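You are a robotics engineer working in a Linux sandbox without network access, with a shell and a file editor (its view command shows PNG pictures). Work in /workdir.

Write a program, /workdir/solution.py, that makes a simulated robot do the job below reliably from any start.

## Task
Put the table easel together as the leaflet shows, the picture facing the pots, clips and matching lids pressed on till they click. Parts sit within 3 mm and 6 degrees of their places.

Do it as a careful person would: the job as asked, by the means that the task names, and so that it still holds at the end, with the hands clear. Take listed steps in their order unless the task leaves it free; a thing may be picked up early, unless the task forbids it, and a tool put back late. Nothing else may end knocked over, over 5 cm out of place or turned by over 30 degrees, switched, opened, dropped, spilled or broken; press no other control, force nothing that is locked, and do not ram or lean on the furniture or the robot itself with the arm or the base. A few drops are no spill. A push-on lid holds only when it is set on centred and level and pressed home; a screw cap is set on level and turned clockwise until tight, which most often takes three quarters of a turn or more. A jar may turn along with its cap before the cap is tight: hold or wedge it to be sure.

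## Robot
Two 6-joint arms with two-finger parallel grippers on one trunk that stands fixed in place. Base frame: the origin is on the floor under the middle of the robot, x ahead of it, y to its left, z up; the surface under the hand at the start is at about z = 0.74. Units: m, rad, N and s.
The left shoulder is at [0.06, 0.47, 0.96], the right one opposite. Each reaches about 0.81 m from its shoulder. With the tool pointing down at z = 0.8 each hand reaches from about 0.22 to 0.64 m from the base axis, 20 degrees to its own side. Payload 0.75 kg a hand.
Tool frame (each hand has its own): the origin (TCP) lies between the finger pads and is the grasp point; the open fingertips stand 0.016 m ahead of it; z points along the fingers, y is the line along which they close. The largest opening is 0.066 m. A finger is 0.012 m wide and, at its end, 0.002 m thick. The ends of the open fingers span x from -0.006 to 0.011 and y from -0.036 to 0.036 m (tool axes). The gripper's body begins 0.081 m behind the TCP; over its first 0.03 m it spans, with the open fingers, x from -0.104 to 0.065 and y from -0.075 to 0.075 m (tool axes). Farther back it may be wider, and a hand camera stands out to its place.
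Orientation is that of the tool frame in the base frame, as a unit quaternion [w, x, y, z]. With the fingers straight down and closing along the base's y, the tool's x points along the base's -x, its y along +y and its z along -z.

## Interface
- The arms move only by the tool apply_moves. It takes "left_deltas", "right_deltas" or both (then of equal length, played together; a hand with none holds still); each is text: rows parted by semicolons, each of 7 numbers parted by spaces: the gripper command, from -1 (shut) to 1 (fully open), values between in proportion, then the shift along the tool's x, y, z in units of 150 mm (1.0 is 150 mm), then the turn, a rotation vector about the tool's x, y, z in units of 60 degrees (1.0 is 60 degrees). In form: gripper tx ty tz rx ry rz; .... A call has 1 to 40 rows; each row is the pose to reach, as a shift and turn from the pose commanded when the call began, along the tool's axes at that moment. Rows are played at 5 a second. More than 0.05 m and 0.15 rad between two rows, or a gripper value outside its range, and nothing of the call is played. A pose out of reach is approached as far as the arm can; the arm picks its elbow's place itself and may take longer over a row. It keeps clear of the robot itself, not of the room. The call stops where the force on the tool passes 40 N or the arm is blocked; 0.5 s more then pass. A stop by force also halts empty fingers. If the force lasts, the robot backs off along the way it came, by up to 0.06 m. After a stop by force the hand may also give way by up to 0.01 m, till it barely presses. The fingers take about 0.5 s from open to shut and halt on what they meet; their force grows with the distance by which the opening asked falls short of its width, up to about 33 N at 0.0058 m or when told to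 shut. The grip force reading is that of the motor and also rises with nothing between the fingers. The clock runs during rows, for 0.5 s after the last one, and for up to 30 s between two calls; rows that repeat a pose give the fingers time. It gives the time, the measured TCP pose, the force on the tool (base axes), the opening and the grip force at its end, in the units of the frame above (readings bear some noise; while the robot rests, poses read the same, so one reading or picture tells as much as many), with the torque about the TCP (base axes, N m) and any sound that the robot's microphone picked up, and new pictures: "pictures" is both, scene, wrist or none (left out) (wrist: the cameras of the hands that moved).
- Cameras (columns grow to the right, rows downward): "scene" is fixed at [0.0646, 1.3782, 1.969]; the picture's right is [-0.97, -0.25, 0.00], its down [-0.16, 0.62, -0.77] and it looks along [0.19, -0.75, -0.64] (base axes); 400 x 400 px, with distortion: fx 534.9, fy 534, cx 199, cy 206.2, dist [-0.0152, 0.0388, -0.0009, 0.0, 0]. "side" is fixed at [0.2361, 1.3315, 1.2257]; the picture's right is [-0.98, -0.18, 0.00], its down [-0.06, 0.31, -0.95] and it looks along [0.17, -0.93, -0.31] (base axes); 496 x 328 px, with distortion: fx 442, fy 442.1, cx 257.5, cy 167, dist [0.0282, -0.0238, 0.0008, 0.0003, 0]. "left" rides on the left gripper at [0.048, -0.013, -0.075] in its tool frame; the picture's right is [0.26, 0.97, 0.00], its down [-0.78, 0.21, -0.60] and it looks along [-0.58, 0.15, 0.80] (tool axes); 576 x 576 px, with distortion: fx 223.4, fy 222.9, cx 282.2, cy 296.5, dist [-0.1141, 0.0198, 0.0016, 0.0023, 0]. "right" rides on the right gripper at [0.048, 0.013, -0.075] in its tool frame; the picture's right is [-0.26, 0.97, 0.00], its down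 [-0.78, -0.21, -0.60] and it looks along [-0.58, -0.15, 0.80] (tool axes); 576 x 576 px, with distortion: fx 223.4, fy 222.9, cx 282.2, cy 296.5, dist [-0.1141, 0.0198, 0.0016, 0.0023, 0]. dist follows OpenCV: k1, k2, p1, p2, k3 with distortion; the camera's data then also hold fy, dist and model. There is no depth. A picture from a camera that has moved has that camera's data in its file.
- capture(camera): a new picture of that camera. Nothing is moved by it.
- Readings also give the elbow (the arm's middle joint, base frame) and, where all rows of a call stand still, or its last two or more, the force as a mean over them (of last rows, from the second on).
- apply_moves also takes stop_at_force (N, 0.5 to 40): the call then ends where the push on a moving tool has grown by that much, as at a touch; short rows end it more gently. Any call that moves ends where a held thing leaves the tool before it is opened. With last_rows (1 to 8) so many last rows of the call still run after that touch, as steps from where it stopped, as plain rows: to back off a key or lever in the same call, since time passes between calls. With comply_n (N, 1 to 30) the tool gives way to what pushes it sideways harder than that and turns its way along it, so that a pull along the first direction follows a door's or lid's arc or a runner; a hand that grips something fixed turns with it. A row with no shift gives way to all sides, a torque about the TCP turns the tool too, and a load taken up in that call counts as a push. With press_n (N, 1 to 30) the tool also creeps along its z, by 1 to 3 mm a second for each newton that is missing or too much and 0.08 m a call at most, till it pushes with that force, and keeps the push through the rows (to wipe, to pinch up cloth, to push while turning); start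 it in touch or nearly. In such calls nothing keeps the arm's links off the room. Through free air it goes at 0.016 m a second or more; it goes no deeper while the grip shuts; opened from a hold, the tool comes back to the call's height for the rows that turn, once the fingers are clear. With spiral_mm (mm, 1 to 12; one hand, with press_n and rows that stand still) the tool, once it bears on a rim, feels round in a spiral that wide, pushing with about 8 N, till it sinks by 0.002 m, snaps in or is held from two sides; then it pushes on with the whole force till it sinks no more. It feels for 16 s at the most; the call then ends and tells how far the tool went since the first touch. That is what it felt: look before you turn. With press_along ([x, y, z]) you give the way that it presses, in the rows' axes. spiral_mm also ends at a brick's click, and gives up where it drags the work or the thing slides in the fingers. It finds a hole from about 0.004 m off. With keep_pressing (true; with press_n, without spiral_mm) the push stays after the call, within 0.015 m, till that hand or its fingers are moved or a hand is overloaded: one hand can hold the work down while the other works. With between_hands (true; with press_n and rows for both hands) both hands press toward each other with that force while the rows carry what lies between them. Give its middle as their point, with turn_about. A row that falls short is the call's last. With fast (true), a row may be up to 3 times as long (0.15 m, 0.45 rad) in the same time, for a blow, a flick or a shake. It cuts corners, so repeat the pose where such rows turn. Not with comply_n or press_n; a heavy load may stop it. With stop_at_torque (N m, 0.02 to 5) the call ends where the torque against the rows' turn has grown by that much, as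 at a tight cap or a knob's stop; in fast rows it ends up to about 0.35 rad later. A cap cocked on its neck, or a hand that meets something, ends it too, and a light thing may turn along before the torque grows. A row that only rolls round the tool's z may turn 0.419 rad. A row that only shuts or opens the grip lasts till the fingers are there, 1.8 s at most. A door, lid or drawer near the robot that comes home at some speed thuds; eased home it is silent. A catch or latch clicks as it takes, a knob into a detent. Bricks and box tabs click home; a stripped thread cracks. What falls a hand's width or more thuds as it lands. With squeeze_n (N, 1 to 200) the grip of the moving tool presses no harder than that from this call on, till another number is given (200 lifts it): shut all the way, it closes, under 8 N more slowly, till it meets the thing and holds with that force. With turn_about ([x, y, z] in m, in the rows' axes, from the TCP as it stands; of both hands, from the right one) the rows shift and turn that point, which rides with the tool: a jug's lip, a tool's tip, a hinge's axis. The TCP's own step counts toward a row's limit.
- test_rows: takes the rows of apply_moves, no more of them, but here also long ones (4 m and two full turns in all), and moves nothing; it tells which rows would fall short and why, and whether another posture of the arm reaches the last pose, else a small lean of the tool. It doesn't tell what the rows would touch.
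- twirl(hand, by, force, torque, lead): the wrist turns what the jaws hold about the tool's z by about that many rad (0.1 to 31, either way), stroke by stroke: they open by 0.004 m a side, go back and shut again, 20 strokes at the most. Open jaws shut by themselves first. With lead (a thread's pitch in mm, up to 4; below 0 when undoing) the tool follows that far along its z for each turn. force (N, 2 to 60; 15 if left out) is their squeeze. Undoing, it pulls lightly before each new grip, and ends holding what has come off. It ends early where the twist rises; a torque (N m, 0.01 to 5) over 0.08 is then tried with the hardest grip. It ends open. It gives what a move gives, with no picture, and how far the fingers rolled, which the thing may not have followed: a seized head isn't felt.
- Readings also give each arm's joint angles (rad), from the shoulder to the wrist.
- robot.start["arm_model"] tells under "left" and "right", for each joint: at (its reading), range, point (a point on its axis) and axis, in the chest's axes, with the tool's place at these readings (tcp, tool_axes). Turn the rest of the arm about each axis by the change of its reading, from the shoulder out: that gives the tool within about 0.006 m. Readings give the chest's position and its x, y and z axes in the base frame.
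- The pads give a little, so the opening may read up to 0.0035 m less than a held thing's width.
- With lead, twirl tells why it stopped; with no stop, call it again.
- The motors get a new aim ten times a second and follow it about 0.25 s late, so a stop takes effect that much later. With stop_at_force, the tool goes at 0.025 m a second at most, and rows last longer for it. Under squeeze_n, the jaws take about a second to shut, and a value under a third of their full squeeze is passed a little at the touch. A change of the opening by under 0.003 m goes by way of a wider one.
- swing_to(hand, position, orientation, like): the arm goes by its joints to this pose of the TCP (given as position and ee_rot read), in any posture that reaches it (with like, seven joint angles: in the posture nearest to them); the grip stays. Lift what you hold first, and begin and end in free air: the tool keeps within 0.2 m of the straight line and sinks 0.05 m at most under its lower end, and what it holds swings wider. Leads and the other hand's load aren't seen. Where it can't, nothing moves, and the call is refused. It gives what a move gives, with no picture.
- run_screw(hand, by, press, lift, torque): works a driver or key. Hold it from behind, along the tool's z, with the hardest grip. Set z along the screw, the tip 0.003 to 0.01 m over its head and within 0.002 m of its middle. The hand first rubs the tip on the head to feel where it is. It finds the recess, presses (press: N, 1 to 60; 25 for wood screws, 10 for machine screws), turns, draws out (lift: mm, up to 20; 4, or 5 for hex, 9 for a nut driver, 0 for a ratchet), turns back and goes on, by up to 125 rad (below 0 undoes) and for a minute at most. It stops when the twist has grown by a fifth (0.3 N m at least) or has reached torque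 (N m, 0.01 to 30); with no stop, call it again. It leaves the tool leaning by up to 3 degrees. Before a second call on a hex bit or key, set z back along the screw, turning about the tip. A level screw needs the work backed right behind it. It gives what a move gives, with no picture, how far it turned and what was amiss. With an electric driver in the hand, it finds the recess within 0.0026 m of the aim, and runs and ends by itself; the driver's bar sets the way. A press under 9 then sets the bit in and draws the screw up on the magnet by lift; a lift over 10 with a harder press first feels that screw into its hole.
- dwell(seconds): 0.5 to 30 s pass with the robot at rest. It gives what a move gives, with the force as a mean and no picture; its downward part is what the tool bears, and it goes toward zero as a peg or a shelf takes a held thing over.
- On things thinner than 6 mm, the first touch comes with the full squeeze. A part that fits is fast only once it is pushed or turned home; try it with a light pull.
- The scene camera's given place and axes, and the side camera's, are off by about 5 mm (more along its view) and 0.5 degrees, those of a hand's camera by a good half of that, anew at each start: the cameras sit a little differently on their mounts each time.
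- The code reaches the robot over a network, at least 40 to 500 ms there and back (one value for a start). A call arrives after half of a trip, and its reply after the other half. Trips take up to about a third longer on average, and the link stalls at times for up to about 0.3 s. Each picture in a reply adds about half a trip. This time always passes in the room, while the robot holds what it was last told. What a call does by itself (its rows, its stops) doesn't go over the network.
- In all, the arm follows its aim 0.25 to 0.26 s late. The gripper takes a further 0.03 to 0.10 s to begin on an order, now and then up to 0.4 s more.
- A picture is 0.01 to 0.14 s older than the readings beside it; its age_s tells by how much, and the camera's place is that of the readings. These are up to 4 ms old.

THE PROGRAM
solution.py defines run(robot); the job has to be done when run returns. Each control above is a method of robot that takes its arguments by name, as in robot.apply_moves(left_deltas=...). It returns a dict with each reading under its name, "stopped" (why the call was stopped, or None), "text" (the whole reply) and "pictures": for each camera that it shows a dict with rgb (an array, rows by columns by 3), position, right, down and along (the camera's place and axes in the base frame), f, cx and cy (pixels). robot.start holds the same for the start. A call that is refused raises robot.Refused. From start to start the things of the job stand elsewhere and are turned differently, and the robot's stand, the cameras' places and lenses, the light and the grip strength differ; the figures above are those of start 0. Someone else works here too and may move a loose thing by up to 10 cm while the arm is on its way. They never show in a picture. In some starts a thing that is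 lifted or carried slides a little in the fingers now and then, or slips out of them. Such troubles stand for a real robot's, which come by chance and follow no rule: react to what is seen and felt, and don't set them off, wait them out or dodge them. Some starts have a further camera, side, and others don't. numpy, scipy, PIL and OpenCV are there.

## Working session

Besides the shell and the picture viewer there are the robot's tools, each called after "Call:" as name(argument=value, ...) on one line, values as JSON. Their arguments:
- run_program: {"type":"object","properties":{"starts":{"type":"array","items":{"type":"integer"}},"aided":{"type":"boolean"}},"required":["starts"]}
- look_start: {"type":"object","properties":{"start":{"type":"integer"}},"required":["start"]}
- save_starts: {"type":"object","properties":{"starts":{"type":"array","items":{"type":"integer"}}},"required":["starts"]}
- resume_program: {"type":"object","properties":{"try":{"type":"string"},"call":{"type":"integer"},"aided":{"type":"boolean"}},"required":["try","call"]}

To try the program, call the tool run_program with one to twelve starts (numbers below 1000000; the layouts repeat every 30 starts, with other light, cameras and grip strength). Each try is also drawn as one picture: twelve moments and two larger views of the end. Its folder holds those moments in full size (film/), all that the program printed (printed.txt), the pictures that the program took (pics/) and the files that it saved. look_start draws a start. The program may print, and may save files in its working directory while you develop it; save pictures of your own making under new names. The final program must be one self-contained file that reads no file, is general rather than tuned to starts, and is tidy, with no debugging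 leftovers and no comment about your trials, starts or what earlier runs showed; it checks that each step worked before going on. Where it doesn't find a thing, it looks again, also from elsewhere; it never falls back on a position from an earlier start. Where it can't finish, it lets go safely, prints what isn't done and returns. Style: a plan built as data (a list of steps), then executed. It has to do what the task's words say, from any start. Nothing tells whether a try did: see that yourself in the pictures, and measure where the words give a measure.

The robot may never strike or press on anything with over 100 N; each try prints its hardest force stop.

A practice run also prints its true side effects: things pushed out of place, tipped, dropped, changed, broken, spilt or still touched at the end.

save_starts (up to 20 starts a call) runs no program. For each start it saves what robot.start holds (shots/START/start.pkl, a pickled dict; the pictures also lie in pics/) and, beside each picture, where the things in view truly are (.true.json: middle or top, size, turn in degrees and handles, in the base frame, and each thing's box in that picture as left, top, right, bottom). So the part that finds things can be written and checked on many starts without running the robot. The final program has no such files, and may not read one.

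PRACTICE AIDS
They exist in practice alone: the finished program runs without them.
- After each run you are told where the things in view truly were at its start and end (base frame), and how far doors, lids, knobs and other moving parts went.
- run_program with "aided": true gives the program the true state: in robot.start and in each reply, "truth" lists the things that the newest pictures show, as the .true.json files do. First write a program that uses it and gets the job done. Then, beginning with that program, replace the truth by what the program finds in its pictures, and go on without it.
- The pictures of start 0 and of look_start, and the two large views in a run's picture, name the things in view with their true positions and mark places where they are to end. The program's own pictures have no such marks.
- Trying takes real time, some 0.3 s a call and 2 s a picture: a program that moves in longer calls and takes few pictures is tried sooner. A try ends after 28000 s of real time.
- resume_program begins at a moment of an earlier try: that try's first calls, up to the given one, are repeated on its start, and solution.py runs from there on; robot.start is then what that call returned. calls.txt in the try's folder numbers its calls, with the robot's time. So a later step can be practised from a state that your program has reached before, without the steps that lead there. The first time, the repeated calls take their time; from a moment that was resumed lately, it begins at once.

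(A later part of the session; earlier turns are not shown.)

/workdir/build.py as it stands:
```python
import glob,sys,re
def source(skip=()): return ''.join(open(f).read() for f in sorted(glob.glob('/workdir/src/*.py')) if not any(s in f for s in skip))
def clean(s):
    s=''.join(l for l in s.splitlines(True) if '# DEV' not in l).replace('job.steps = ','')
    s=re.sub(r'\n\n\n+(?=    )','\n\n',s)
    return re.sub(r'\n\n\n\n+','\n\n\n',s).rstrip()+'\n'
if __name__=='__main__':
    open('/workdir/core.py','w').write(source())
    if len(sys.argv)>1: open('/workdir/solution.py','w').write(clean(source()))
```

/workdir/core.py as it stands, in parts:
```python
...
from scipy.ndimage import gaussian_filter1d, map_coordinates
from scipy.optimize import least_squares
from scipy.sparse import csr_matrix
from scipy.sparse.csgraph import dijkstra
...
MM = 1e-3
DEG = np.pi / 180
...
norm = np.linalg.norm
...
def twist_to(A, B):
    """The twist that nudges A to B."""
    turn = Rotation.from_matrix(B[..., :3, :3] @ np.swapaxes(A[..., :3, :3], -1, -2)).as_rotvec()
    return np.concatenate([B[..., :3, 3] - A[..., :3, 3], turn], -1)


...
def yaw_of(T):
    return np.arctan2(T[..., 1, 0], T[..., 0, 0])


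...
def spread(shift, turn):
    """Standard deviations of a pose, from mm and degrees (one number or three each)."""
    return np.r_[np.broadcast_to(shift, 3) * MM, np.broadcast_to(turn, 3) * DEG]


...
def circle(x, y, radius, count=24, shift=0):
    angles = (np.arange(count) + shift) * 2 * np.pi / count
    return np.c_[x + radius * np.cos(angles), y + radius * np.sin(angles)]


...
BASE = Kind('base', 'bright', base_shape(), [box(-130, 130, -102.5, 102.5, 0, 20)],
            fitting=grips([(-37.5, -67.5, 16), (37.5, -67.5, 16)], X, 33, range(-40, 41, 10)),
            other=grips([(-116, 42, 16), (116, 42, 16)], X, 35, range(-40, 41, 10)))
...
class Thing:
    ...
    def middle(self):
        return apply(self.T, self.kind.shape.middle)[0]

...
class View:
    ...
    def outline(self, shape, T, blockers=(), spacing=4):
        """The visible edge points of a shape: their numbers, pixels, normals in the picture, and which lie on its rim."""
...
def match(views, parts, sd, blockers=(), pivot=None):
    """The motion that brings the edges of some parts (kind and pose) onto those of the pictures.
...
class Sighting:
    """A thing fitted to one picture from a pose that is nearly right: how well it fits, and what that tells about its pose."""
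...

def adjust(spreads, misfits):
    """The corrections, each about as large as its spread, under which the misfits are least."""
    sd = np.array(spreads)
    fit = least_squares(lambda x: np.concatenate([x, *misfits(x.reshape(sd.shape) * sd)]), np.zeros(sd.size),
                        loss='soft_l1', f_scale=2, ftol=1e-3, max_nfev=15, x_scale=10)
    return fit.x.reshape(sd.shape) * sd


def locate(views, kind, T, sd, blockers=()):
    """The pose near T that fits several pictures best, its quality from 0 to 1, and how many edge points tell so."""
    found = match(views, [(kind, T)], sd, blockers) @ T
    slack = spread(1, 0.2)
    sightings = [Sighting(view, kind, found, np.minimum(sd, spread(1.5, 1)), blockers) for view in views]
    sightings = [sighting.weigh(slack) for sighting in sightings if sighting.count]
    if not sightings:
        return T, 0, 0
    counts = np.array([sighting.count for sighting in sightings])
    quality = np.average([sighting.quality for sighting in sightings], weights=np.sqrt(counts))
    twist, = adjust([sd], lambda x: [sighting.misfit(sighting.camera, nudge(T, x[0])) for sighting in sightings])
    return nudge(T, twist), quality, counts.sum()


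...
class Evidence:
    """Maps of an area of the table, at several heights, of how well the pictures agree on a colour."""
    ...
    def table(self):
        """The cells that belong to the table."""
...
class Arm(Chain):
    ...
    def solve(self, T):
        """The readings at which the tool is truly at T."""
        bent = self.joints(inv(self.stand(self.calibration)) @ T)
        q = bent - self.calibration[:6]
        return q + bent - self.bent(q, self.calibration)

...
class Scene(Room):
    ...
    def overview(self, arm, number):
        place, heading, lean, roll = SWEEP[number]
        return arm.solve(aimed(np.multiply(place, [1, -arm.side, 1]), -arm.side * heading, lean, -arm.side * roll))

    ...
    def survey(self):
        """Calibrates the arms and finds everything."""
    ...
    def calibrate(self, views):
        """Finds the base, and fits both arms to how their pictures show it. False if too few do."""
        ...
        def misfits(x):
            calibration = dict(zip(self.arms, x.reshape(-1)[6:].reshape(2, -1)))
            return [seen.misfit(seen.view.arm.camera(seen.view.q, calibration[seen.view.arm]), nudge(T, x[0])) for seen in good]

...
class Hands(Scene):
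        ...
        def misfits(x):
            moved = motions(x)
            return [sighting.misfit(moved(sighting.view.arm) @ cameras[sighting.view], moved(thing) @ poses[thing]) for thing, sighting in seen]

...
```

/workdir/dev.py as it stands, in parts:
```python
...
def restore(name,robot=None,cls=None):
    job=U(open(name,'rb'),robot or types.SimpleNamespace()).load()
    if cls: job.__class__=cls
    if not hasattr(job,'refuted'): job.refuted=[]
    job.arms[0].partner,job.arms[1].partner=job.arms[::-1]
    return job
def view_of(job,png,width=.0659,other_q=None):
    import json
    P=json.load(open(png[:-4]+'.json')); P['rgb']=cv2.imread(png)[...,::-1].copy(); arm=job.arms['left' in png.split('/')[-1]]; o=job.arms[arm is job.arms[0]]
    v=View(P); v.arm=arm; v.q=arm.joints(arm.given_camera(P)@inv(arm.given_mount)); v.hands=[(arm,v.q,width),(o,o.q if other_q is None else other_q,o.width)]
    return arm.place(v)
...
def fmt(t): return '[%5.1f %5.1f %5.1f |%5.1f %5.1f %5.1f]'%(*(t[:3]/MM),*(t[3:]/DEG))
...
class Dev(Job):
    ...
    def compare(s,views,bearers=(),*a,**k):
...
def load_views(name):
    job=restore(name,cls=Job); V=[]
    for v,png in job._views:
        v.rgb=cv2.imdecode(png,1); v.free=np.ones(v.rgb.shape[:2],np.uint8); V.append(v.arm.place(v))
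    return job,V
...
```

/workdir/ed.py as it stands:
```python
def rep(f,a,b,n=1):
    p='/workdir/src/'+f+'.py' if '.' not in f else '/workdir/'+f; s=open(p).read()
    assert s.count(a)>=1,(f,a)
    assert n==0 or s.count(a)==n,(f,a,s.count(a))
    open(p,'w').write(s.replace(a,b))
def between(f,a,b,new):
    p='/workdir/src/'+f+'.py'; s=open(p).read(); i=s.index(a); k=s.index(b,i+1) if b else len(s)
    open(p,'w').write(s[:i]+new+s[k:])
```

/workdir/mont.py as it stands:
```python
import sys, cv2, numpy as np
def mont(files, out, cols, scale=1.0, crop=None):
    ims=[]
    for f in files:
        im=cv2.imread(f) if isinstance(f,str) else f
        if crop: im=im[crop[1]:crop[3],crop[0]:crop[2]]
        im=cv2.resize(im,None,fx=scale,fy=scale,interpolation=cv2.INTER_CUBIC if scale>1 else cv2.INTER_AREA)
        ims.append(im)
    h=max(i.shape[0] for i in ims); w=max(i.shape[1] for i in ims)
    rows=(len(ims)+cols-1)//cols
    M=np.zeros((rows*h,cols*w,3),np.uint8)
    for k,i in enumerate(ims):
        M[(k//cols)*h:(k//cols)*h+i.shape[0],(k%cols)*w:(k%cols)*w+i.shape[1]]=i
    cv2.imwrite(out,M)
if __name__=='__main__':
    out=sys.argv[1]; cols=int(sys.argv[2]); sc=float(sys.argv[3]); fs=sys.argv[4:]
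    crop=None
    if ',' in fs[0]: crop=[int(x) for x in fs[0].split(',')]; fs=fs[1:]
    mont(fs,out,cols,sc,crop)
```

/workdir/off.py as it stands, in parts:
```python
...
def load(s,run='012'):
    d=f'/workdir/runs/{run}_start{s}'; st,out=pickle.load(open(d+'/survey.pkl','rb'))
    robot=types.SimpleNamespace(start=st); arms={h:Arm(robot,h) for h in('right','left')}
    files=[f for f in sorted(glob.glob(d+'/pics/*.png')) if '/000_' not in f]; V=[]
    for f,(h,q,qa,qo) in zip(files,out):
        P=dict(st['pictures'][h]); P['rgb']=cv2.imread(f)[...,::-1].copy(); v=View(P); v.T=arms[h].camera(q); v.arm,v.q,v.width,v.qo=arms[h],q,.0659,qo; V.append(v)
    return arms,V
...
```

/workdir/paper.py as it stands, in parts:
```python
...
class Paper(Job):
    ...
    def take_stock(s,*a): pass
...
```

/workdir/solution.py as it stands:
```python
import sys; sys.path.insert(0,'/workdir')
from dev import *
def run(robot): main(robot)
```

```bash
cd /workdir; cp sol_062.py solution.py; ls -la --time-style=full-iso runs/064_start110/ck_* | awk '{print $7,$9}' | cut -c1-9,19-; grep -v "^    \(line\|close\|down\|push\|ease\)" runs/064_start110/log.txt | cut -c1-170 | head -70; uptime
```

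```text
16:12:48. runs/064_start110/ck_069_survey.pkl
16:14:27. runs/064_start110/ck_098_trouble.pkl
16:15:00. runs/064_start110/ck_110_hover.pkl
16:16:12. runs/064_start110/ck_145_left_side.pkl
16:17:02. runs/064_start110/ck_158_trouble.pkl
16:17:52. runs/064_start110/ck_166_trouble.pkl
16:21:46. runs/064_start110/ck_213_hover.pkl
16:23:21. runs/064_start110/ck_249_trouble.pkl
16:23:44. runs/064_start110/ck_255_hover.pkl
16:25:10. runs/064_start110/ck_291_trouble.pkl
16:25:59. runs/064_start110/ck_297_hover.pkl
16:27:36. runs/064_start110/ck_333_trouble.pkl
16:29:47. runs/064_start110/ck_356_trouble.pkl
16:31:03. runs/064_start110/ck_364_trouble.pkl
16:32:47. runs/064_start110/ck_379_trouble.pkl
16:35:05. runs/064_start110/ck_398_trouble.pkl
  base [0.57 0.13] 177 -> [0.41 0.07] -43 ['yellow lid']
  leg yellow lid [0.4  0.17 0.74] left [0. 0. 8.] lean 0 variant 21 [ 0.3  -0.04  0.74] True None
  #71 confirm yellow lid True [  0.9  -1.9  -0.9 | -0.9  -0.1  -0.0]
  #73 confirm yellow lid True [ -0.0  -0.2   0.3 |  0.4   0.0   0.0]
  width 0.0432
  #84 confirm yellow lid True [  0.3  -1.3  -0.7 | -0.2  -0.4   0.1]
  slide left True 28 of 29
  #86 confirm base True [  0.2  -2.7  -0.0 |  0.2  -0.1   0.1]
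  #88 confirm base True [  0.2  -0.0   0.4 |  0.1   0.0  -0.0]
  width 0.0331
  base [0.42 0.08] -49 -> [0.42 0.08] -49 []
left side
  leg side [ 0.57 -0.19  0.76] right [ 0. 14. 75.] lean 60 variant 0 [0.39 0.16 0.75] True None
  #97 confirm side True [  3.6  14.5   4.7 |  1.6   0.9   1.5]
the side has shifted
left side
  leg side [ 0.58 -0.17  0.76] right [ 0. 14. 75.] lean 60 variant 0 [0.39 0.16 0.75] True None
  #101 confirm side True [  0.5  -1.0   1.7 |  0.4  -1.3  -0.2]
  #103 confirm side True [  0.4  -0.1  -0.3 | -0.0  -0.5   0.0]
  width 0.0083
    look   [[5.0, -1.5, 23.5], [6.0, -1.6, 22.2]] [-1.4 -0.8 -1. ] [ -7.4 -22.5   5.1] [0.81 0.46]
    in     [[1.3, 3.3, 12.3], [1.2, 3.3, 12.8]] [ 0.5 -0.1  0.1] [ -7.  -20.6  12.5] []
    look   [[1.7, -1.5, 15.6], [2.0, -1.5, 16.0]] [ 0.4 -0.4 -0.3] [ -7.  -20.6  12.5] [0.83 0.41]
    look   [[12.5, 5.3, 13.4], [13.2, 5.3, 13.5]] [ 0.1 -1.6 -0.8] [ -7.  -20.6  12.5] [0.94 0.8 ]
    look   [[12.1, 3.7, 24.6], [12.8, 3.7, 24.3]] [-0.3 -1.4 -0.8] [  6.2  17.6 -11. ] [0.95 0.81]
    in     [[-0.8, 0.6, 10.0], [-1.0, 0.6, 10.4]] [ 0.4 -0.1  0.2] [ 4.7 21.6 -6. ] []
    look   [[0.2, 0.7, 11.2], [-0.1, 0.7, 10.7]] [-0.5 -0.4  0.3] [ 4.7 21.6 -6. ] [0.94 0.79]
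    look   [[0.8, 0.1, 21.4], [0.8, 0.1, 20.7]] [-0.8  0.1  0. ] [ 3.9 14.4 -9.9] [0.95 0.82]
    in     [[0.9, -1.8, 0.9], [1.0, -1.8, 0.6]] [-0.3 -0.1 -0.1] [ -4.9 -18.1   8.2] []
    look   [[0.6, -0.4, 0.7], [0.6, -0.4, 0.5]] [-0.2  0.3 -0. ] [ -4.9 -18.1   8.2] [0.94 0.82]
    left [ 0.4  0.3  0.5 -0.1  0.1 -0.3] [np.float64(0.87)]
right side
  leg side [ 0.6  -0.25  0.75] right [ 0. -2. 95.] lean 30 variant 0 [ 0.46 -0.07  0.91] False (456, np.int64(0))
  #147 confirm side True [  0.4  -0.8  -1.4 | -1.5   1.2  -1.1]
  #149 confirm side True [  0.1   0.9   2.3 |  0.1   0.1  -0.2]
  width 0.0083
  #157 confirm side False [  0.0   0.0   0.0 |  0.0   0.0   0.0]
the side is not in its place
right side
  leg side [ 0.46 -0.06  0.92] right [ 0. -2. 95.] lean 30 variant 0 [ 0.53 -0.04  1.06] False (528, np.int64(0))
  #165 confirm side False [  0.0   0.0   0.0 |  0.0   0.0   0.0]
the side is not in its place
  #183 confirm yellow pot True [ -0.0   0.5   0.3 | -0.2  -0.0   0.5]
  #183 confirm yellow lid True [ -0.2   1.3  -1.1 | -0.2   0.1  -0.0]
right side
  leg side [ 0.53 -0.04  1.06] right [ 0. -2. 95.] lean 30 variant 0 [0.48 0.09 1.07] False (284, np.int64(0))
  #188 confirm side True [  2.2  -7.2  -3.5 | -1.7  -1.6   2.4]
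  #190 confirm side True [ -0.7  -1.4  -0.5 |  0.2   0.2   0.2]
  width 0.0085
  leg side [0.48 0.09 1.06] left [ 0. -5. 35.] lean 90 variant 0 [0.42 0.05 1.13] False (141, np.int64(0))
  #201 confirm side True [ -1.8   2.3  12.5 |  2.9   1.2  -0.4]
  #203 confirm side True [ -2.0   1.0  -0.4 | -0.8  -0.7  -0.7]
  width 0.0083
  leg side [0.42 0.05 1.14] right [  0.  14. 120.] lean 40 variant 0 [0.5  0.03 0.75] True None
    look   [[6.4, -2.9, 21.9], [6.8, -2.9, 21.9]] [-0.  -0.4 -0.4] [-16.9 -20.4  -1.6] [0.88 0.69]
    in     [[-2.2, 5.3, 18.2], [-2.4, 5.3, 19.2]] [1.1 0.3 0.2] [-15.8 -18.8   7.5] []
    look   [[-3.6, 0.9, 15.4], [-3.8, 0.9, 14.6]] [-0.9  1.   0.3] [-15.8 -18.8   7.5] [0.88 0.71]
    look   [[-3.2, -0.4, 26.2], [-3.3, -0.4, 24.9]] [-1.5  0.7  0.2] [ 0.  -1.4 -8.8] [0.88 0.69]
    in     [[0.3, 2.7, 15.1], [0.0, 2.7, 15.5]] [ 0.4 -0.1  0.2] [14.7 19.9  4.8] []
    look   [[4.0, 0.0, 16.7], [4.3, 0.0, 15.8]] [-1.  -1.4 -0.3] [14.7 19.9  4.8] [0.88 0.68]
    look   [[3.8, 0.0, 27.5], [4.0, -0.0, 26.3]] [-1.3 -1.3 -0.2] [-1.3 -1.3 -8.6] [0.9  0.69]
    in     [[-1.5, 4.5, 15.2], [-1.3, 4.5, 16.1]] [ 1.   0.1 -0.2] [-14.3 -18.8   8.3] []
    look   [[-1.9, 0.4, 16.1], [-1.5, 0.4, 15.5]] [-0.6  0.9 -0.4] [-14.3 -18.8   8.3] [0.88 0.68]
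    look   [[-0.9, 0.7, 25.7], [-0.4, 0.7, 25.1]] [-0.6  0.5 -0.6] [-1.2 -0.6 -8.8] [0.89 0.66]
    in     [[1.0, 2.6, 15.1], [0.8, 2.6, 15.5]] [0.5 0.1 0.2] [14.6 18.1  4.8] []
    look   [[4.3, 0.8, 16.4], [4.4, 0.7, 16.2]] [-0.2 -0.9 -0.2] [14.6 18.1  4.8] [0.89 0.68]
the right side does not go in
right side
  leg side [0.5  0.03 0.85] right [  0.  14. 120.] lean 40 variant 0 [0.5  0.03 0.75] True None
    look   [[9.2, -2.2, 25.4], [9.5, -2.2, 25.9]] [ 0.5 -0.8 -0.3] [9.1 9.7 2.6] [0.89 0.68]
 16:37:47 up 20:41,  0 users,  load average: 0.29, 0.27, 0.36
```

```bash
cd /workdir; export OMP_NUM_THREADS=1 OPENBLAS_NUM_THREADS=1; python3 - <<'E'
from dev import *
import glob
np.set_printoptions(linewidth=200,suppress=True)
for r in ['064_start110','064_start111','059_start80','052_start50']:
    f=glob.glob('runs/%s/ck_*survey.pkl'%r)[0]; j=restore(f,cls=Job); print(f)
    for a in j.arms:
        c=a.calibration; print(' ',a.name,(c[:6]/DEG).round(1),c[6:12].round(3),(c[12:15]/MM).round(1),(c[15:18]/DEG).round(2),(c[18:21]/MM).round(1),(c[21:]/DEG).round(2),'mount',((a.mount-a.given_mount)[:3,3]/MM).round(1), a.blue)
    if '110' in r:
        for t in j.things: print('   ',t.kind.name,t.middle.round(3),round(yaw_of(t.T)/DEG),np.round(getattr(t,'quality',[0])[:2],2))
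E
```

```text
runs/064_start110/ck_069_survey.pkl
  right [ 0.1 -0.1 -0.   1.3 -0.8 -3.9] [-0.    -0.002 -0.     0.    -0.     0.   ] [-0.7 -2.   0.1] [ 0.   -0.01  0.01] [ 0. -0. -0.] [ 0.01  0.01 -0.06] mount [-1.2 -0.6  1.6] [140. 166. 189.]
  left [-0.2 -0.  -0.1  2.8 -2.1  1.8] [-0.     0.    -0.002  0.001 -0.     0.   ] [ 0.8  2.  -0.1] [-0.01  0.01  0.01] [ 0.  0. -0.] [ 0.03 -0.02 -0.03] mount [-0.6  2.8  0.2] [137. 156. 173.]
    base [0.572 0.127 0.75 ] 177 [0]
    leaflet [0.845 0.039 0.873] -94 [0.91 0.71]
    side [ 0.573 -0.185  0.833] -91 [0.83 0.67]
    side [ 0.616 -0.251  0.828] 90 [0.69 0.68]
    slotted block [ 0.587 -0.22   0.756] 89 [0.82 0.78]
    picture [0.599 0.423 0.828] -110 [1.12 1.08]
    rail [0.359 0.363 0.76 ] 94 [0.74 0.63]
    slotted rest [0.55  0.44  0.755] 70 [1.09 0.73]
    yellow pot [ 0.367 -0.317  0.76 ] -167 [0.71 0.67]
    red pot [ 0.379 -0.091  0.762] 1 [0.77 0.68]
    yellow lid [0.396 0.172 0.747] 1 [1.04 0.61]
    red lid [ 0.356 -0.224  0.746] 0 [0.77]
    clip [0.311 0.279 0.756] 162 [1.03]
    rail [0.662 0.46  0.757] 82 [1.09 0.94]
    brown lid [ 0.301 -0.3    0.745] -1 [0.79]
    clip [0.407 0.474 0.756] 179 [1.07 0.66]
runs/064_start111/ck_034_survey.pkl
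  right [-0.3 -0.2  0.   1.6  1.   1.2] [ 0.    -0.002  0.002  0.012 -0.     0.   ] [ 0.5 -1.2  1.5] [-0.07  0.11 -0.01] [ 0.1 -0.   0. ] [0.03 0.18 0.02] mount [ 0.8  1.9 -2. ] [178. 193. 204.]
  left [-0.1 -0.3  0.1 -0.   1.6 -1. ] [-0.    -0.     0.001  0.006 -0.001 -0.   ] [-0.5  1.2  0.2] [0.   0.23 0.  ] [ 0.2 -0.4  0. ] [0.46 0.09 0.01] mount [-0.3  0.6  1.4] [154. 162. 170.]
runs/059_start80/ck_034_survey.pkl
  right [-0.9 -0.   0.1  2.7 -1.2 -6.4] [ 0.     0.001 -0.    -0.003  0.     0.   ] [ 0.7 -1.9  0.6] [-0.07 -0.15 -0.03] [ 0.2  0.1 -0. ] [ 0.2   0.32 -0.06] mount [-1.7 -0.6  2.3] [142. 172. 211.]
  left [-0.6 -0.2 -0.2  2.6 -2.1  1.8] [ 0.     0.006 -0.004  0.02   0.004 -0.   ] [-0.7  1.9  0.5] [0.01 0.12 0.02] [ 0.6 -0.1 -0.1] [ 0.39  0.28 -0.02] mount [-7.  -1.1  2.7] [118. 130. 151.]
runs/052_start50/ck_034_survey.pkl
  right [-0.9  0.  -0.   2.8 -1.2 -6.4] [-0.     0.008 -0.001 -0.001 -0.003  0.   ] [ 0.9 -2.8  2. ] [ 0.01 -0.01 -0.04] [ 0.2  0.2 -0.1] [-0.2   0.52 -0.06] mount [-1.7 -3.4  4.4] [162. 180. 196.]
  left [-0.6 -0.1 -0.2  2.6 -2.2  2.2] [-0.     0.003 -0.005  0.013 -0.002 -0.   ] [-0.9  2.8 -0. ] [-0.04  0.13  0.02] [ 0.9 -0.3 -0.1] [ 0.17  0.52 -0.03] mount [ 0.3 -0.9  0. ] [128. 145. 162.]
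```

```bash
cd /workdir; export OMP_NUM_THREADS=1 OPENBLAS_NUM_THREADS=1; cat > t25.py <<'E'
from dev import *
import glob,sys,core
np.set_printoptions(linewidth=200,suppress=True)
r=sys.argv[1]
j=restore(glob.glob('runs/%s/ck_*survey.pkl'%r)[0],cls=Job)
fs=[f for f in sorted(glob.glob('runs/%s/pics/*.png'%r)) if '/000_' not in f][:16]
for a in j.arms: a.trim=np.eye(4)
V=[view_of(j,f,other_q=j.overview(j.arms['left' not in f.split('/')[-1]],-1)) for f in fs]
T=j.base.T
for v in V:
    sd=spread([25,25,12],3.5); s=Sighting(v,BASE,match([v],[(BASE,T)],sd)@T,sd)
    sd=spread(3,.6); u=Sighting(v,BASE,match([v],[(BASE,T)],sd)@T,sd)
    print(v.arm.name,'wide %.2f %3d'%(s.quality,s.count),fmt(twist_to(T,s.T)),' narrow %.2f %3d'%(u.quality,u.count),fmt(twist_to(T,u.T)))
from mont import mont
ims=[]
for v in V:
    im=np.ascontiguousarray(v.rgb[...,::-1]).astype(np.uint8)
    for u in v.outline(BASE.shape,T,[],4)[1]: cv2.circle(im,tuple(np.round(u).astype(int)),1,(255,0,255),-1)
    ims.append(cv2.resize(im,(384,384),interpolation=cv2.INTER_AREA))
mont(ims,'v/a.png',4)
E
python3 t25.py 064_start110
```

```text
right wide 0.86  48 [  2.8  -1.0   8.7 |  5.3   2.9   3.5]  narrow 0.77  53 [  6.8  -1.2  -2.0 | -0.5   0.7   0.0]
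right wide 0.88 157 [ -3.0   0.9 -10.6 | -1.3   1.0   0.1]  narrow 0.87 157 [ -3.0   0.8 -10.5 | -1.2   0.7  -0.1]
right wide 0.89 228 [  6.8   4.9   0.9 |  0.1  -0.6  -0.5]  narrow 0.89 224 [  6.7   4.4   1.4 | -0.0  -0.5  -0.5]
right wide 0.92 266 [ -1.7   2.2   0.5 | -0.2  -0.1  -0.1]  narrow 0.92 263 [ -1.7   2.2   0.5 | -0.1  -0.1  -0.1]
right wide 0.93  92 [  9.1  -7.3   1.8 | -0.5  -1.1  -0.9]  narrow 0.90  92 [  8.2  -1.1   3.8 | -0.1  -0.6  -0.7]
right wide 0.87 173 [  4.1   8.7  12.3 |  1.4  -1.2   0.0]  narrow 0.70 174 [  4.5  -1.4  11.1 |  0.7  -1.3  -0.2]
right wide 0.87 141 [ -7.7   8.2  -7.4 |  0.1   0.7   0.8]  narrow 0.86 141 [ -8.8   5.0  -5.6 | -0.1   0.8   0.6]
right wide 0.91  34 [ 16.3  -1.4 -19.9 | -0.6  -0.5  -0.8]  narrow 0.73  31 [  6.4  -1.2   0.8 |  0.0   0.3   0.1]
left wide 0.97 179 [ -2.5   0.1   0.7 |  0.3   0.3   0.1]  narrow 0.96 179 [ -2.4  -0.1   0.4 |  0.2   0.2   0.1]
left wide 0.94 343 [  0.8  -2.8   1.6 |  0.0  -0.3   0.2]  narrow 0.94 343 [  0.8  -2.8   1.6 |  0.0  -0.3   0.2]
left wide 0.95 239 [  0.2   0.6  -0.1 |  0.4   0.1   0.1]  narrow 0.95 239 [  0.2   0.6  -0.1 |  0.3   0.1   0.1]
left wide 0.94 191 [  2.1   0.2  -1.1 |  0.5  -0.4   0.1]  narrow 0.95 191 [  1.8   0.1  -0.5 |  0.3  -0.2   0.0]
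left wide 0.97 173 [  1.4  -1.3  -0.5 |  0.3   0.1   0.0]  narrow 0.97 172 [  1.3  -1.4  -0.4 |  0.2   0.1  -0.0]
left wide 0.96 237 [  2.1   0.3   1.0 |  0.6  -0.2   0.3]  narrow 0.96 237 [  2.1   0.3   1.0 |  0.6  -0.2   0.2]
left wide 0.95 273 [  1.6  -0.5  -0.1 |  0.3  -0.3   0.3]  narrow 0.95 272 [  1.6  -0.5  -0.1 |  0.3  -0.3   0.3]
left wide 0.94 118 [ -2.6  -2.3  -0.8 | -0.0   0.1   0.1]  narrow 0.94 118 [ -2.6  -2.1  -0.4 |  0.0  -0.0   0.2]
```

View /workdir/v/a.png

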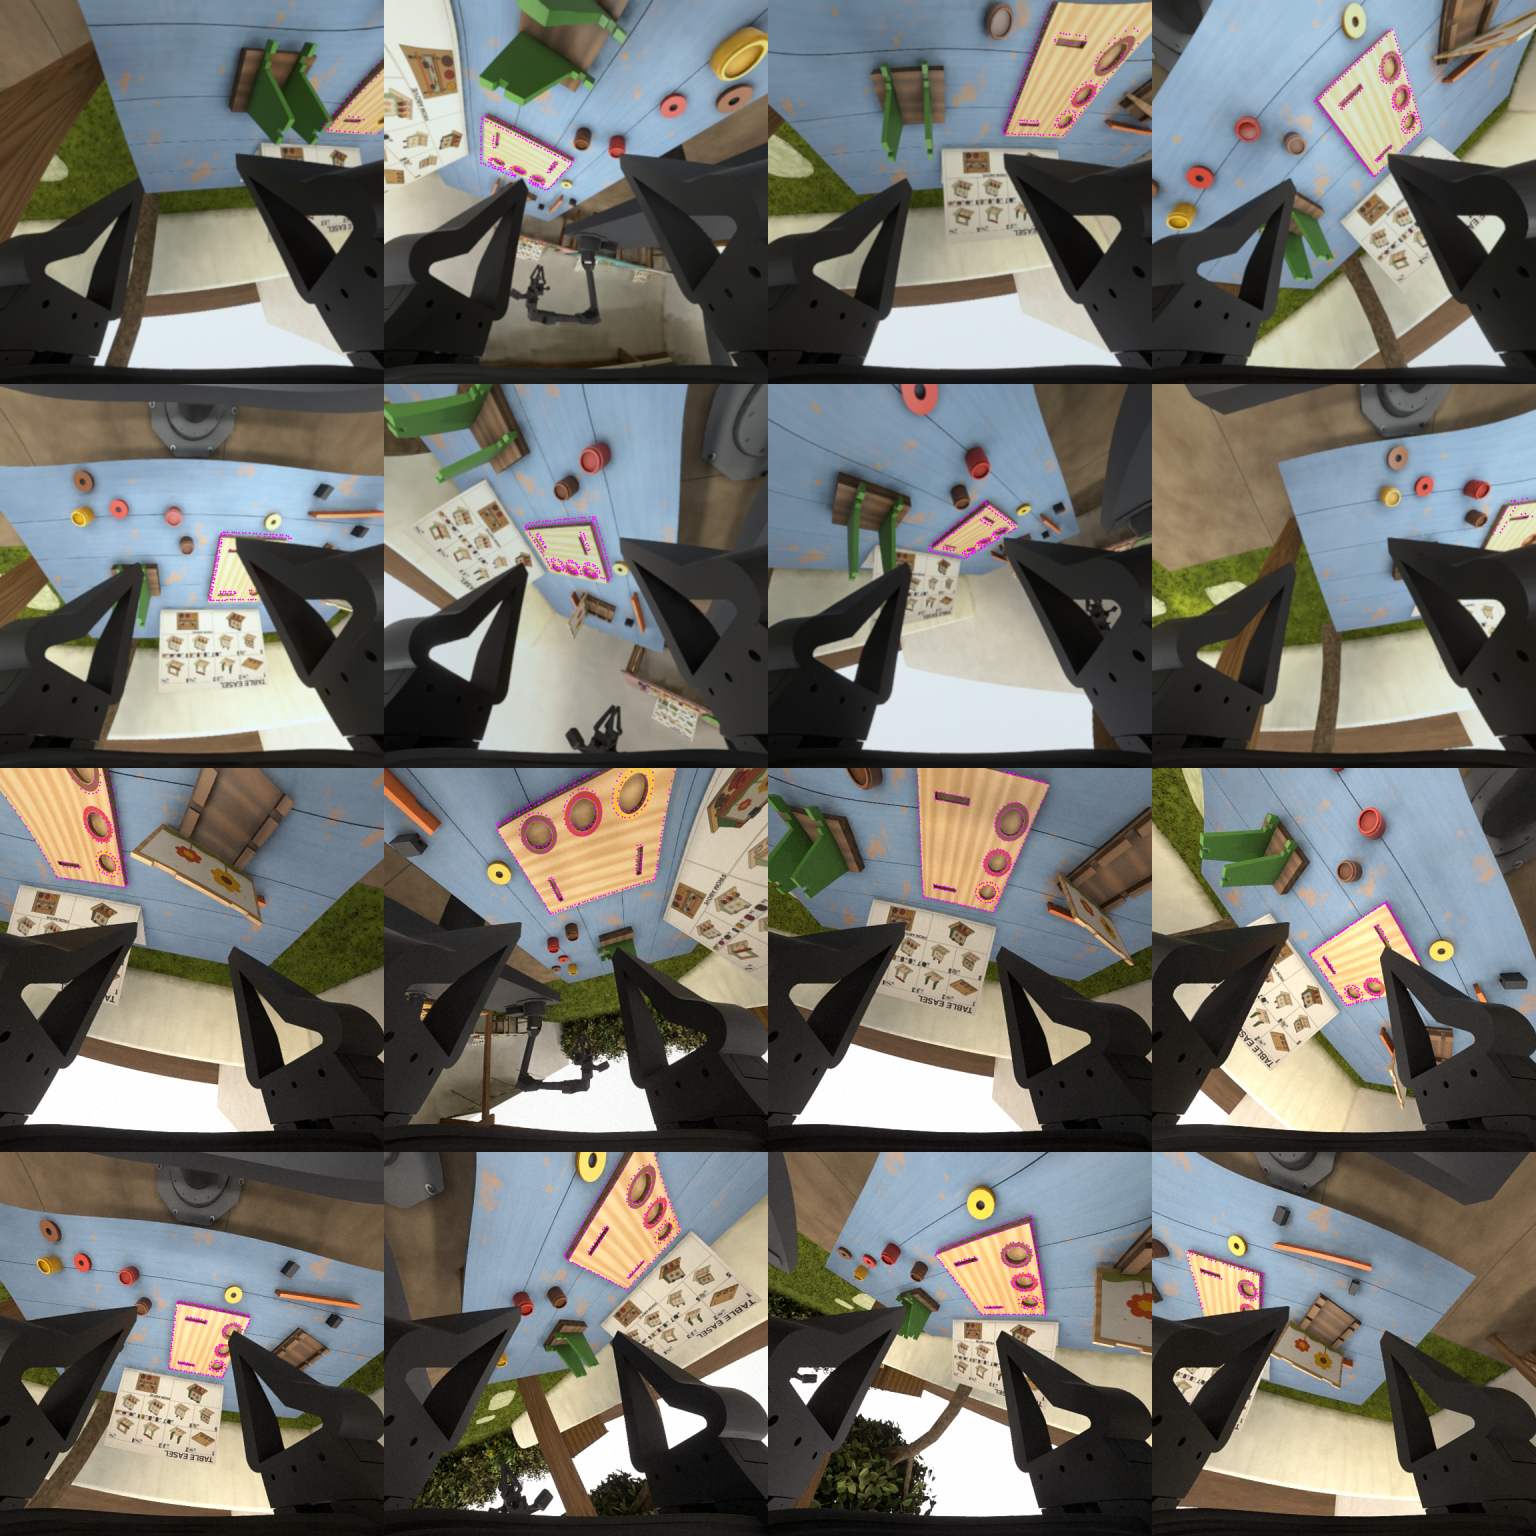

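```bash
cd /workdir; export OMP_NUM_THREADS=1 OPENBLAS_NUM_THREADS=1; cat > t26.py <<'E'
from dev import *
import glob,sys,core,time
np.set_printoptions(linewidth=200,suppress=True)
ls=core.least_squares
def spy(f,x0,**k):
    t=time.time(); r=ls(f,x0,**k)
    if len(x0)>40:
        k2=dict(k,max_nfev=200,ftol=1e-6); t1=time.time(); r2=ls(f,r.x,**k2)
        print('   adjust: n',len(r.fun),'cost %.1f nfev %d njev %d status %d %.1fs'%(r.cost,r.nfev,r.njev,r.status,t1-t),'-> converged cost %.1f nfev %d'%(r2.cost,r2.nfev),'%.1fs'%(time.time()-t1))
    return r
core.least_squares=spy
for r in sys.argv[1:]:
    print(r)
    j=restore(glob.glob('runs/%s/ck_*survey.pkl'%r)[0],cls=Job)
    fs=[f for f in sorted(glob.glob('runs/%s/pics/*.png'%r)) if '/000_' not in f][:16]
    for a in j.arms: a.trim=np.eye(4); a.calibration=a.calibration*0
    V=[view_of(j,f,other_q=j.overview(j.arms['left' not in f.split('/')[-1]],-1)) for f in fs]
    print(j.calibrate(V),j.base.middle.round(4))
    for a in j.arms:
        c=a.calibration; print(' ',a.name,(c[:6]/DEG).round(1),c[6:12].round(3),(c[12:15]/MM).round(1),(c[15:18]/DEG).round(2),(c[18:21]/MM).round(1),(c[21:]/DEG).round(2))
E
(timeout 250 python3 t26.py 064_start110 059_start80 > o1.txt 2>&1 &  timeout 250 python3 t26.py 064_start111 059_start77 > o2.txt 2>&1; wait); cat o1.txt o2.txt
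```

```text
064_start110
   adjust: n 132 cost 28.3 nfev 15 njev 12 status 2 3.3s -> converged cost 28.3 nfev 2 0.6s
   adjust: n 138 cost 14.0 nfev 15 njev 13 status 0 3.7s -> converged cost 11.7 nfev 4 1.2s
True [0.5747 0.129  0.75  ]
  right [-1.1  0.2  0.1  2.8 -1.3 -6.8] [ 0.     0.001 -0.001  0.003 -0.003  0.   ] [ 0.9 -1.6  3.3] [-0.13 -0.17 -0.04] [ 0.1  0.2 -0.1] [-0.13  0.08 -0.06]
  left [-0.7 -0.  -0.3  2.6 -2.1  2.4] [-0.     0.002 -0.005  0.009 -0.002  0.   ] [-0.9  1.6 -0.4] [-0.06  0.18  0.03] [ 0.5 -0.4 -0. ] [ 0.13 -0.07 -0.03]
059_start80
   adjust: n 120 cost 32.8 nfev 15 njev 11 status 0 2.6s -> converged cost 31.9 nfev 4 1.0s
   adjust: n 138 cost 13.8 nfev 15 njev 13 status 0 3.9s -> converged cost 13.7 nfev 3 0.8s
True [0.5736 0.1295 0.75  ]
  right [-0.9 -0.   0.1  2.7 -1.2 -6.4] [-0.     0.001 -0.    -0.002 -0.001 -0.   ] [ 0.7 -2.   0.5] [-0.07 -0.14 -0.03] [ 0.2  0.1 -0. ] [ 0.2   0.32 -0.06]
  left [-0.6 -0.2 -0.2  2.6 -2.1  1.8] [-0.     0.006 -0.004  0.019  0.003 -0.   ] [-0.7  2.   0.5] [0.01 0.12 0.02] [ 0.6 -0.1 -0.1] [ 0.41  0.3  -0.03]
064_start111
   adjust: n 144 cost 10.2 nfev 12 njev 9 status 2 2.9s -> converged cost 10.2 nfev 2 0.6s
   adjust: n 138 cost 9.0 nfev 14 njev 11 status 2 3.2s -> converged cost 9.0 nfev 2 0.5s
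True [0.5657 0.0485 0.75  ]
  right [-0.3 -0.2  0.   1.6  1.   1.2] [ 0.    -0.002  0.001  0.012 -0.    -0.   ] [ 0.5 -1.2  1.5] [-0.07  0.1  -0.01] [ 0.1 -0.  -0. ] [0.03 0.18 0.02]
  left [-0.1 -0.3  0.1 -0.   1.6 -1. ] [ 0.    -0.     0.001  0.006 -0.001 -0.   ] [-0.5  1.2  0.2] [0.   0.23 0.  ] [ 0.2 -0.4  0. ] [0.46 0.09 0.01]
059_start77
   adjust: n 138 cost 17.9 nfev 12 njev 9 status 2 2.7s -> converged cost 17.9 nfev 2 0.6s
   adjust: n 138 cost 10.6 nfev 13 njev 11 status 2 3.4s -> converged cost 10.6 nfev 2 0.6s
True [ 0.44   -0.0027  0.75  ]
  right [ 0.3 -0.   0.2 -1.3 -0.  -4.4] [ 0.    -0.002  0.001  0.008 -0.    -0.   ] [-2.  -0.8  0.9] [-0.15  0.01  0.01] [ 0.3  0.1 -0. ] [-0.16  0.32 -0.05]
  left [-0.6 -0.3 -0.3  2.5  1.6 -2.8] [ 0.    -0.001 -0.004  0.001 -0.    -0.   ] [ 2.   0.8 -1.1] [-0.12  0.29  0.02] [ 0.2 -0.2  0. ] [0.08 0.19 0.04]
```

```bash
cd /workdir; export OMP_NUM_THREADS=1 OPENBLAS_NUM_THREADS=1; cat > t27.py <<'E'
from dev import *
import glob,sys,core,time
np.set_printoptions(linewidth=200,suppress=True)
ls=core.least_squares
def spy(f,x0,**k):
    r=ls(f,x0,**k)
    if len(x0)>40: print('[%.1f n%d s%d]'%(r.cost,r.nfev,r.status),end=' ')
    return r
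core.least_squares=spy
r=sys.argv[1]
j=restore(glob.glob('runs/%s/ck_*survey.pkl'%r)[0],cls=Job)
fs=[f for f in sorted(glob.glob('runs/%s/pics/*.png'%r)) if '/000_' not in f][:16]
for seed in map(int,sys.argv[2:]):
    core.RANDOM=np.random.default_rng(seed); t=time.time()
    for a in j.arms: a.trim=np.eye(4); a.calibration=a.calibration*0
    V=[view_of(j,f,other_q=j.overview(j.arms['left' not in f.split('/')[-1]],-1)) for f in fs]
    ok=j.calibrate(V); print(seed,ok,j.base.middle.round(4),*[(a.calibration[:6]/DEG).round(1) for a in j.arms],'%.0fs'%(time.time()-t),flush=True)
E
(timeout 200 python3 t27.py 064_start110 1 2 3 4 > o1.txt 2>&1 &  
python3 - > o2.txt <<'E'
from dev import *
import glob
for f in sorted(glob.glob('runs/0[45][0-9]_start*/ck_*survey.pkl')):
    try: j=restore(f,cls=Job)
    except Exception as e: continue
    n=[norm(a.calibration[6:12])/.02+norm(a.calibration[21:])/DEG/.3+norm(a.calibration[18:21])/MM/.5 for a in j.arms]
    print(f[5:].replace('_start','-').replace('/ck_',' c').replace('_survey.pkl',''),'%.1f %.1f'%tuple(n),end=' | ')
E
timeout 150 python3 t27.py 064_start110 5 6 7 >> o2.txt 2>&1; wait); cat o1.txt o2.txt; for s in runs/06[23]_start*; do echo -n "$(basename $s | cut -c10-):$(awk 'NR==35{print int($2-p)} {p=$2}' $s/calls.txt) "; done
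```

```text
[28.3 n15 s2] [18.6 n15 s0] 1 True [0.5739 0.1291 0.75  ] [-0.7  0.  -0.1  2.4 -1.1 -6.1] [-0.5 -0.  -0.3  2.6 -2.1  2.3] 11s
[24.9 n15 s0] [55.8 n15 s0] 2 True [0.5752 0.1304 0.75  ] [-1.6  0.1  0.2  3.6 -1.4 -7.7] [-0.8 -0.  -0.2  2.6 -2.2  2.4] 10s
[67.3 n15 s0] [16.9 n15 s0] 3 True [0.5741 0.1287 0.75  ] [-0.9  0.   0.1  2.6 -1.  -6.3] [-0.5 -0.  -0.3  2.6 -2.1  2.3] 10s
[10.7 n15 s0] [11.7 n15 s0] 4 True [0.5739 0.129  0.75  ] [-0.9  0.1  0.1  2.7 -1.2 -6.4] [-0.5 -0.  -0.3  2.6 -2.1  2.3] 9s
044-11 c034 1.4 1.7 | 044-12 c034 3.7 2.2 | 044-13 c034 2.8 2.4 | 044-14 c034 2.7 1.6 | 044-15 c034 1.7 2.4 | 044-17 c034 2.4 1.5 | 044-19 c034 0.8 0.4 | 044-20 c034 1.0 2.1 | 044-22 c034 1.2 1.3 | 044-24 c034 1.3 1.7 | 045-31 c034 1.6 2.3 | 045-32 c034 2.1 3.1 | 045-36 c034 1.0 1.7 | 045-38 c034 1.3 0.7 | 045-44 c034 2.2 1.9 | 045-45 c034 1.8 2.5 | 045-49 c034 2.4 2.1 | 045-57 c034 1.8 2.8 | 045-58 c034 1.5 1.8 | 045-59 c034 0.8 1.2 | 051-33 c034 1.6 1.9 | 051-34 c034 1.2 1.6 | 051-35 c034 1.6 2.4 | 051-37 c034 2.7 2.7 | 051-39 c034 1.5 2.6 | 051-46 c045 1.7 2.5 | 051-48 c034 1.5 1.3 | 051-51 c034 0.8 2.0 | 051-60 c034 1.3 2.0 | 051-70 c034 3.9 2.4 | 052-41 c034 1.5 1.8 | 052-42 c034 2.2 2.2 | 052-43 c034 3.4 2.8 | 052-47 c034 2.0 1.9 | 052-50 c034 2.9 4.4 | 052-52 c034 0.7 0.5 | 052-53 c034 1.9 2.6 | 052-54 c034 2.5 2.0 | 052-55 c034 1.6 2.4 | 052-56 c034 2.0 2.2 | 052-66 c034 2.1 2.7 | 052-76 c045 1.8 2.3 | 054-1 c034 2.0 1.4 | 054-3 c034 1.6 1.5 | 054-5 c034 1.2 2.0 | 054-7 c034 1.7 2.8 | 054-8 c034 2.1 0.5 | 054-9 c034 1.8 2.0 | 055-0 c034 2.1 1.9 | 055-12 c034 3.7 2.0 | 055-15 c034 1.6 2.5 | 055-19 c034 1.0 0.5 | 055-4 c034 1.2 1.5 | 056-10 c034 1.4 2.2 | 056-14 c034 3.2 2.1 | 056-16 c045 2.9 1.4 | 056-18 c034 1.4 2.4 | 056-2 c034 1.8 1.4 | 056-21 c034 1.9 1.9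 | 056-23 c034 1.7 1.3 | 056-27 c034 2.1 1.8 | 058-0 c034 2.2 1.7 | 058-12 c034 3.3 2.0 | 058-15 c034 1.7 2.6 | 058-19 c034 2.6 1.8 | 058-24 c034 1.3 1.5 | 058-3 c034 1.5 1.3 | 059-75 c034 0.9 1.5 | 059-77 c034 2.3 1.6 | 059-78 c034 1.9 3.4 | 059-79 c034 1.3 0.6 | 059-80 c034 1.9 4.0 | 059-81 c045 2.3 2.8 | 059-82 c034 1.0 2.4 | 059-83 c034 1.1 1.5 | 059-84 c034 0.8 2.4 | 059-85 c034 2.6 2.4 | 059-86 c034 3.2 3.1 | 059-87 c034 1.5 2.4 | [42.3 n15 s0] [58.7 n15 s0] 5 True [0.5751 0.1305 0.75  ] [-1.6  0.1  0.2  3.6 -1.4 -7.7] [-0.8 -0.  -0.2  2.6 -2.2  2.5] 11s
[10.8 n15 s2] [15.1 n15 s0] 6 True [0.5746 0.129  0.75  ] [-1.2  0.1  0.2  2.9 -1.3 -6.8] [-0.7 -0.  -0.3  2.6 -2.1  2.4] 10s
[10.7 n15 s0] [209.7 n15 s0] 7 True [0.5722 0.1256 0.75  ] [ 0.3 -0.1 -0.   1.  -0.7 -3.1] [-0.2 -0.  -0.1  2.8 -2.1  1.5] 10s
88:34 89:35 90:35 91:33 92:33 93:32 94:33 95:33 96:33 97:33 98:36 99:34 100:34 101:33 102:33 103:33 104:33 105:35 106:33 107:34 108:33 109:33 110:32 111:35 
```

```bash
cd /workdir; export OMP_NUM_THREADS=1 OPENBLAS_NUM_THREADS=1; grep -n "least_squares\|SLOPE" src/*.py; python3 - <<'E'
from ed import *
between('f_match','def adjust(','def locate(','''def adjust(spreads, misfits):
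    """The corrections, each about as large as its spread, under which the misfits are least; large misfits count for less."""
    sd = np.array(spreads)
    x, residuals = np.zeros(sd.size), lambda x: np.concatenate([x, *misfits(x.reshape(sd.shape) * sd)])
    for _ in range(6):
        here, step = residuals(x), np.zeros(sd.size)
        slopes = np.transpose([residuals(x + 1e-4 * axis) - here for axis in np.eye(sd.size)]) * 1e4
        for _ in range(40):
            weighted = slopes.T / np.hypot(2, here + slopes @ step)
            step = -np.linalg.solve(weighted @ slopes, weighted @ here)
        x += step
        if norm(slopes @ step) < 0.5:
            break
    return x.reshape(sd.shape) * sd


''')
rep('a_pose','from scipy.optimize import least_squares\n','')
E
python3 build.py
cat > t28.py <<'E'
from dev import *
import glob,sys,core,time
from scipy.optimize import least_squares
np.set_printoptions(linewidth=200,suppress=True)
new=core.adjust; S=[]
def both(spreads,misfits):
    sd=np.array(spreads); f=lambda x: np.concatenate([x,*misfits(x.reshape(sd.shape)*sd)]); cost=lambda x:(4*(np.sqrt(1+(f(x)/2)**2)-1)).sum()
    t=time.time(); o=least_squares(f,np.zeros(sd.size),loss='soft_l1',f_scale=2,ftol=1e-3,max_nfev=15,x_scale=10); t1=time.time(); n=new(spreads,misfits); t2=time.time()
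    d=abs(o.x.reshape(sd.shape)*sd-n); S.append((sd.size,cost(o.x),cost((n/sd).ravel()),o.status,t1-t,t2-t1,d[:,:3].max()/MM,d[:,3:].max()/DEG)); return n
core.adjust=both
def report():
    A=np.array(S)
    for k in np.unique(A[:,0]):
        B=A[A[:,0]==k]; print('n=%d: %d fits, old cut off %d; new worse by >2%%: %d, better by >2%%: %d; time old %.2f new %.2f; diff mm 50/95/max'%(k,len(B),(B[:,3]==0).sum(),(B[:,2]>1.02*B[:,1]+.02).sum(),(B[:,2]<.98*B[:,1]-.02).sum(),B[:,4].mean(),B[:,5].mean()),np.percentile(B[:,6],[50,95,100]).round(2),'deg',np.percentile(B[:,7],[50,95,100]).round(2))
    for b in A[A[:,2]>1.02*A[:,1]+.02][:8]: print('  worse',b.round(2))
t0=time.time()
if sys.argv[1]=='cal':
    r='064_start110'; j=restore(glob.glob('runs/%s/ck_*survey.pkl'%r)[0],cls=Job)
    fs=[f for f in sorted(glob.glob('runs/%s/pics/*.png'%r)) if '/000_' not in f][:16]
    for seed in (7,2,5,3):
        core.RANDOM=np.random.default_rng(seed)
        for a in j.arms: a.trim=np.eye(4); a.calibration=a.calibration*0
        V=[view_of(j,f,other_q=j.overview(j.arms['left' not in f.split('/')[-1]],-1)) for f in fs]
        ok=j.calibrate(V); print(seed,ok,j.base.middle.round(4),*[(a.calibration[:6]/DEG).round(1) for a in j.arms],np.round([s[1:3] for s in S[-2:]],1).tolist(),flush=True)
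    j.table=Evidence(V).table(); j.glance=lambda *a,**k:[]; j.take_stock(V)
    for t in j.things: print('   ',t.kind.name,t.middle.round(3),round(yaw_of(t.T)/DEG),np.round(getattr(t,'quality',[0])[:2],2))
else:
    fs=sorted(glob.glob('runs/059_start*/cmp_*.pkl')+glob.glob('runs/064_start111/cmp_*.pkl')); np.random.default_rng(0).shuffle(fs)
    for f in fs:
        if time.time()-t0>100: break
        j,V=load_views(f); held=[a.load.kind for a in j.arms if a.load]
        step=next((s for s in j.steps if not s.done),None)
        j.compare(V,[s.part for s in step.on if s.part] if step else [])
report()
E
(timeout 280 python3 t28.py cal > o1.txt 2>&1 &  timeout 200 python3 t28.py cmp > o2.txt 2>&1; wait); cat o1.txt o2.txt
```

```text
src/a_pose.py:14:from scipy.optimize import least_squares
src/d_parts.py:61:SLOPE = 15 * DEG
src/f_match.py:104:    fit = least_squares(lambda x: np.concatenate([x, *misfits(x.reshape(sd.shape) * sd)]), np.zeros(sd.size),
7 True [0.5741 0.129  0.75  ] [-1.   0.1  0.1  2.8 -1.2 -6.5] [-0.6 -0.  -0.3  2.6 -2.1  2.3] [[10.7, 10.7], [130.3, 11.5]]
2 True [0.5741 0.129  0.75  ] [-1.   0.1  0.1  2.8 -1.2 -6.5] [-0.6 -0.  -0.3  2.6 -2.1  2.3] [[24.9, 11.6], [37.3, 11.6]]
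5 True [0.5741 0.129  0.75  ] [-1.   0.1  0.1  2.8 -1.2 -6.5] [-0.6 -0.  -0.3  2.6 -2.1  2.3] [[42.3, 11.1], [37.3, 11.6]]
3 True [0.5741 0.129  0.75  ] [-1.   0.1  0.1  2.8 -1.2 -6.5] [-0.5 -0.  -0.3  2.6 -2.1  2.3] [[67.3, 67.1], [16.8, 11.7]]
    base [0.574 0.129 0.75 ] 178 [0]
    leaflet [0.839 0.044 0.875] -93 [1.03 0.8 ]
    side [ 0.58  -0.185  0.834] -90 [1.01]
    side [ 0.58  -0.256  0.834] -90 [1.03]
    slotted block [ 0.591 -0.221  0.754] 90 [1.09 0.81]
    picture [0.599 0.427 0.828] -109 [1.18 1.17]
    rail [0.661 0.467 0.757] 83 [1.02 0.81]
    rail [0.358 0.386 0.758] 95 [1.05 0.91]
    slotted rest [0.549 0.444 0.754] -109 [1.12 0.82]
    yellow pot [ 0.375 -0.317  0.762] 2 [1.04]
    red pot [ 0.385 -0.093  0.762] 1 [1.03]
    brown pot [ 0.464 -0.061  0.761] 0 [0.77]
    yellow lid [0.396 0.172 0.747] 0 [1.06 0.75]
    red lid [ 0.367 -0.228  0.746] 0 [1.13 0.75]
    brown lid [ 0.3   -0.296  0.747] 0 [1.13 0.71]
    clip [0.31  0.28  0.755] 163 [1.12]
    clip [0.406 0.477 0.755] 0 [1.04]
n=6: 71 fits, old cut off 0; new worse by >2%: 0, better by >2%: 0; time old 0.01 new 0.00; diff mm 50/95/max [0. 0. 0.] deg [0. 0. 0.]
n=54: 8 fits, old cut off 8; new worse by >2%: 0, better by >2%: 6; time old 3.18 new 0.76; diff mm 50/95/max [ 7.8  15.45 18.36] deg [0.85 1.94 2.4 ]
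n=12: 46 fits, old cut off 0; new worse by >2%: 0, better by >2%: 0; time old 0.01 new 0.00; diff mm 50/95/max [0. 0. 0.] deg [0. 0. 0.]
n=18: 255 fits, old cut off 0; new worse by >2%: 0, better by >2%: 0; time old 0.03 new 0.01; diff mm 50/95/max [0. 0. 0.] deg [0. 0. 0.]
n=24: 90 fits, old cut off 0; new worse by >2%: 0, better by >2%: 0; time old 0.03 new 0.01; diff mm 50/95/max [0. 0. 0.] deg [0. 0. 0.]
n=30: 65 fits, old cut off 0; new worse by >2%: 0, better by >2%: 0; time old 0.05 new 0.03; diff mm 50/95/max [0. 0. 0.] deg [0. 0. 0.]
n=36: 36 fits, old cut off 0; new worse by >2%: 0, better by >2%: 0; time old 0.09 new 0.04; diff mm 50/95/max [0. 0. 0.] deg [0. 0. 0.]
```

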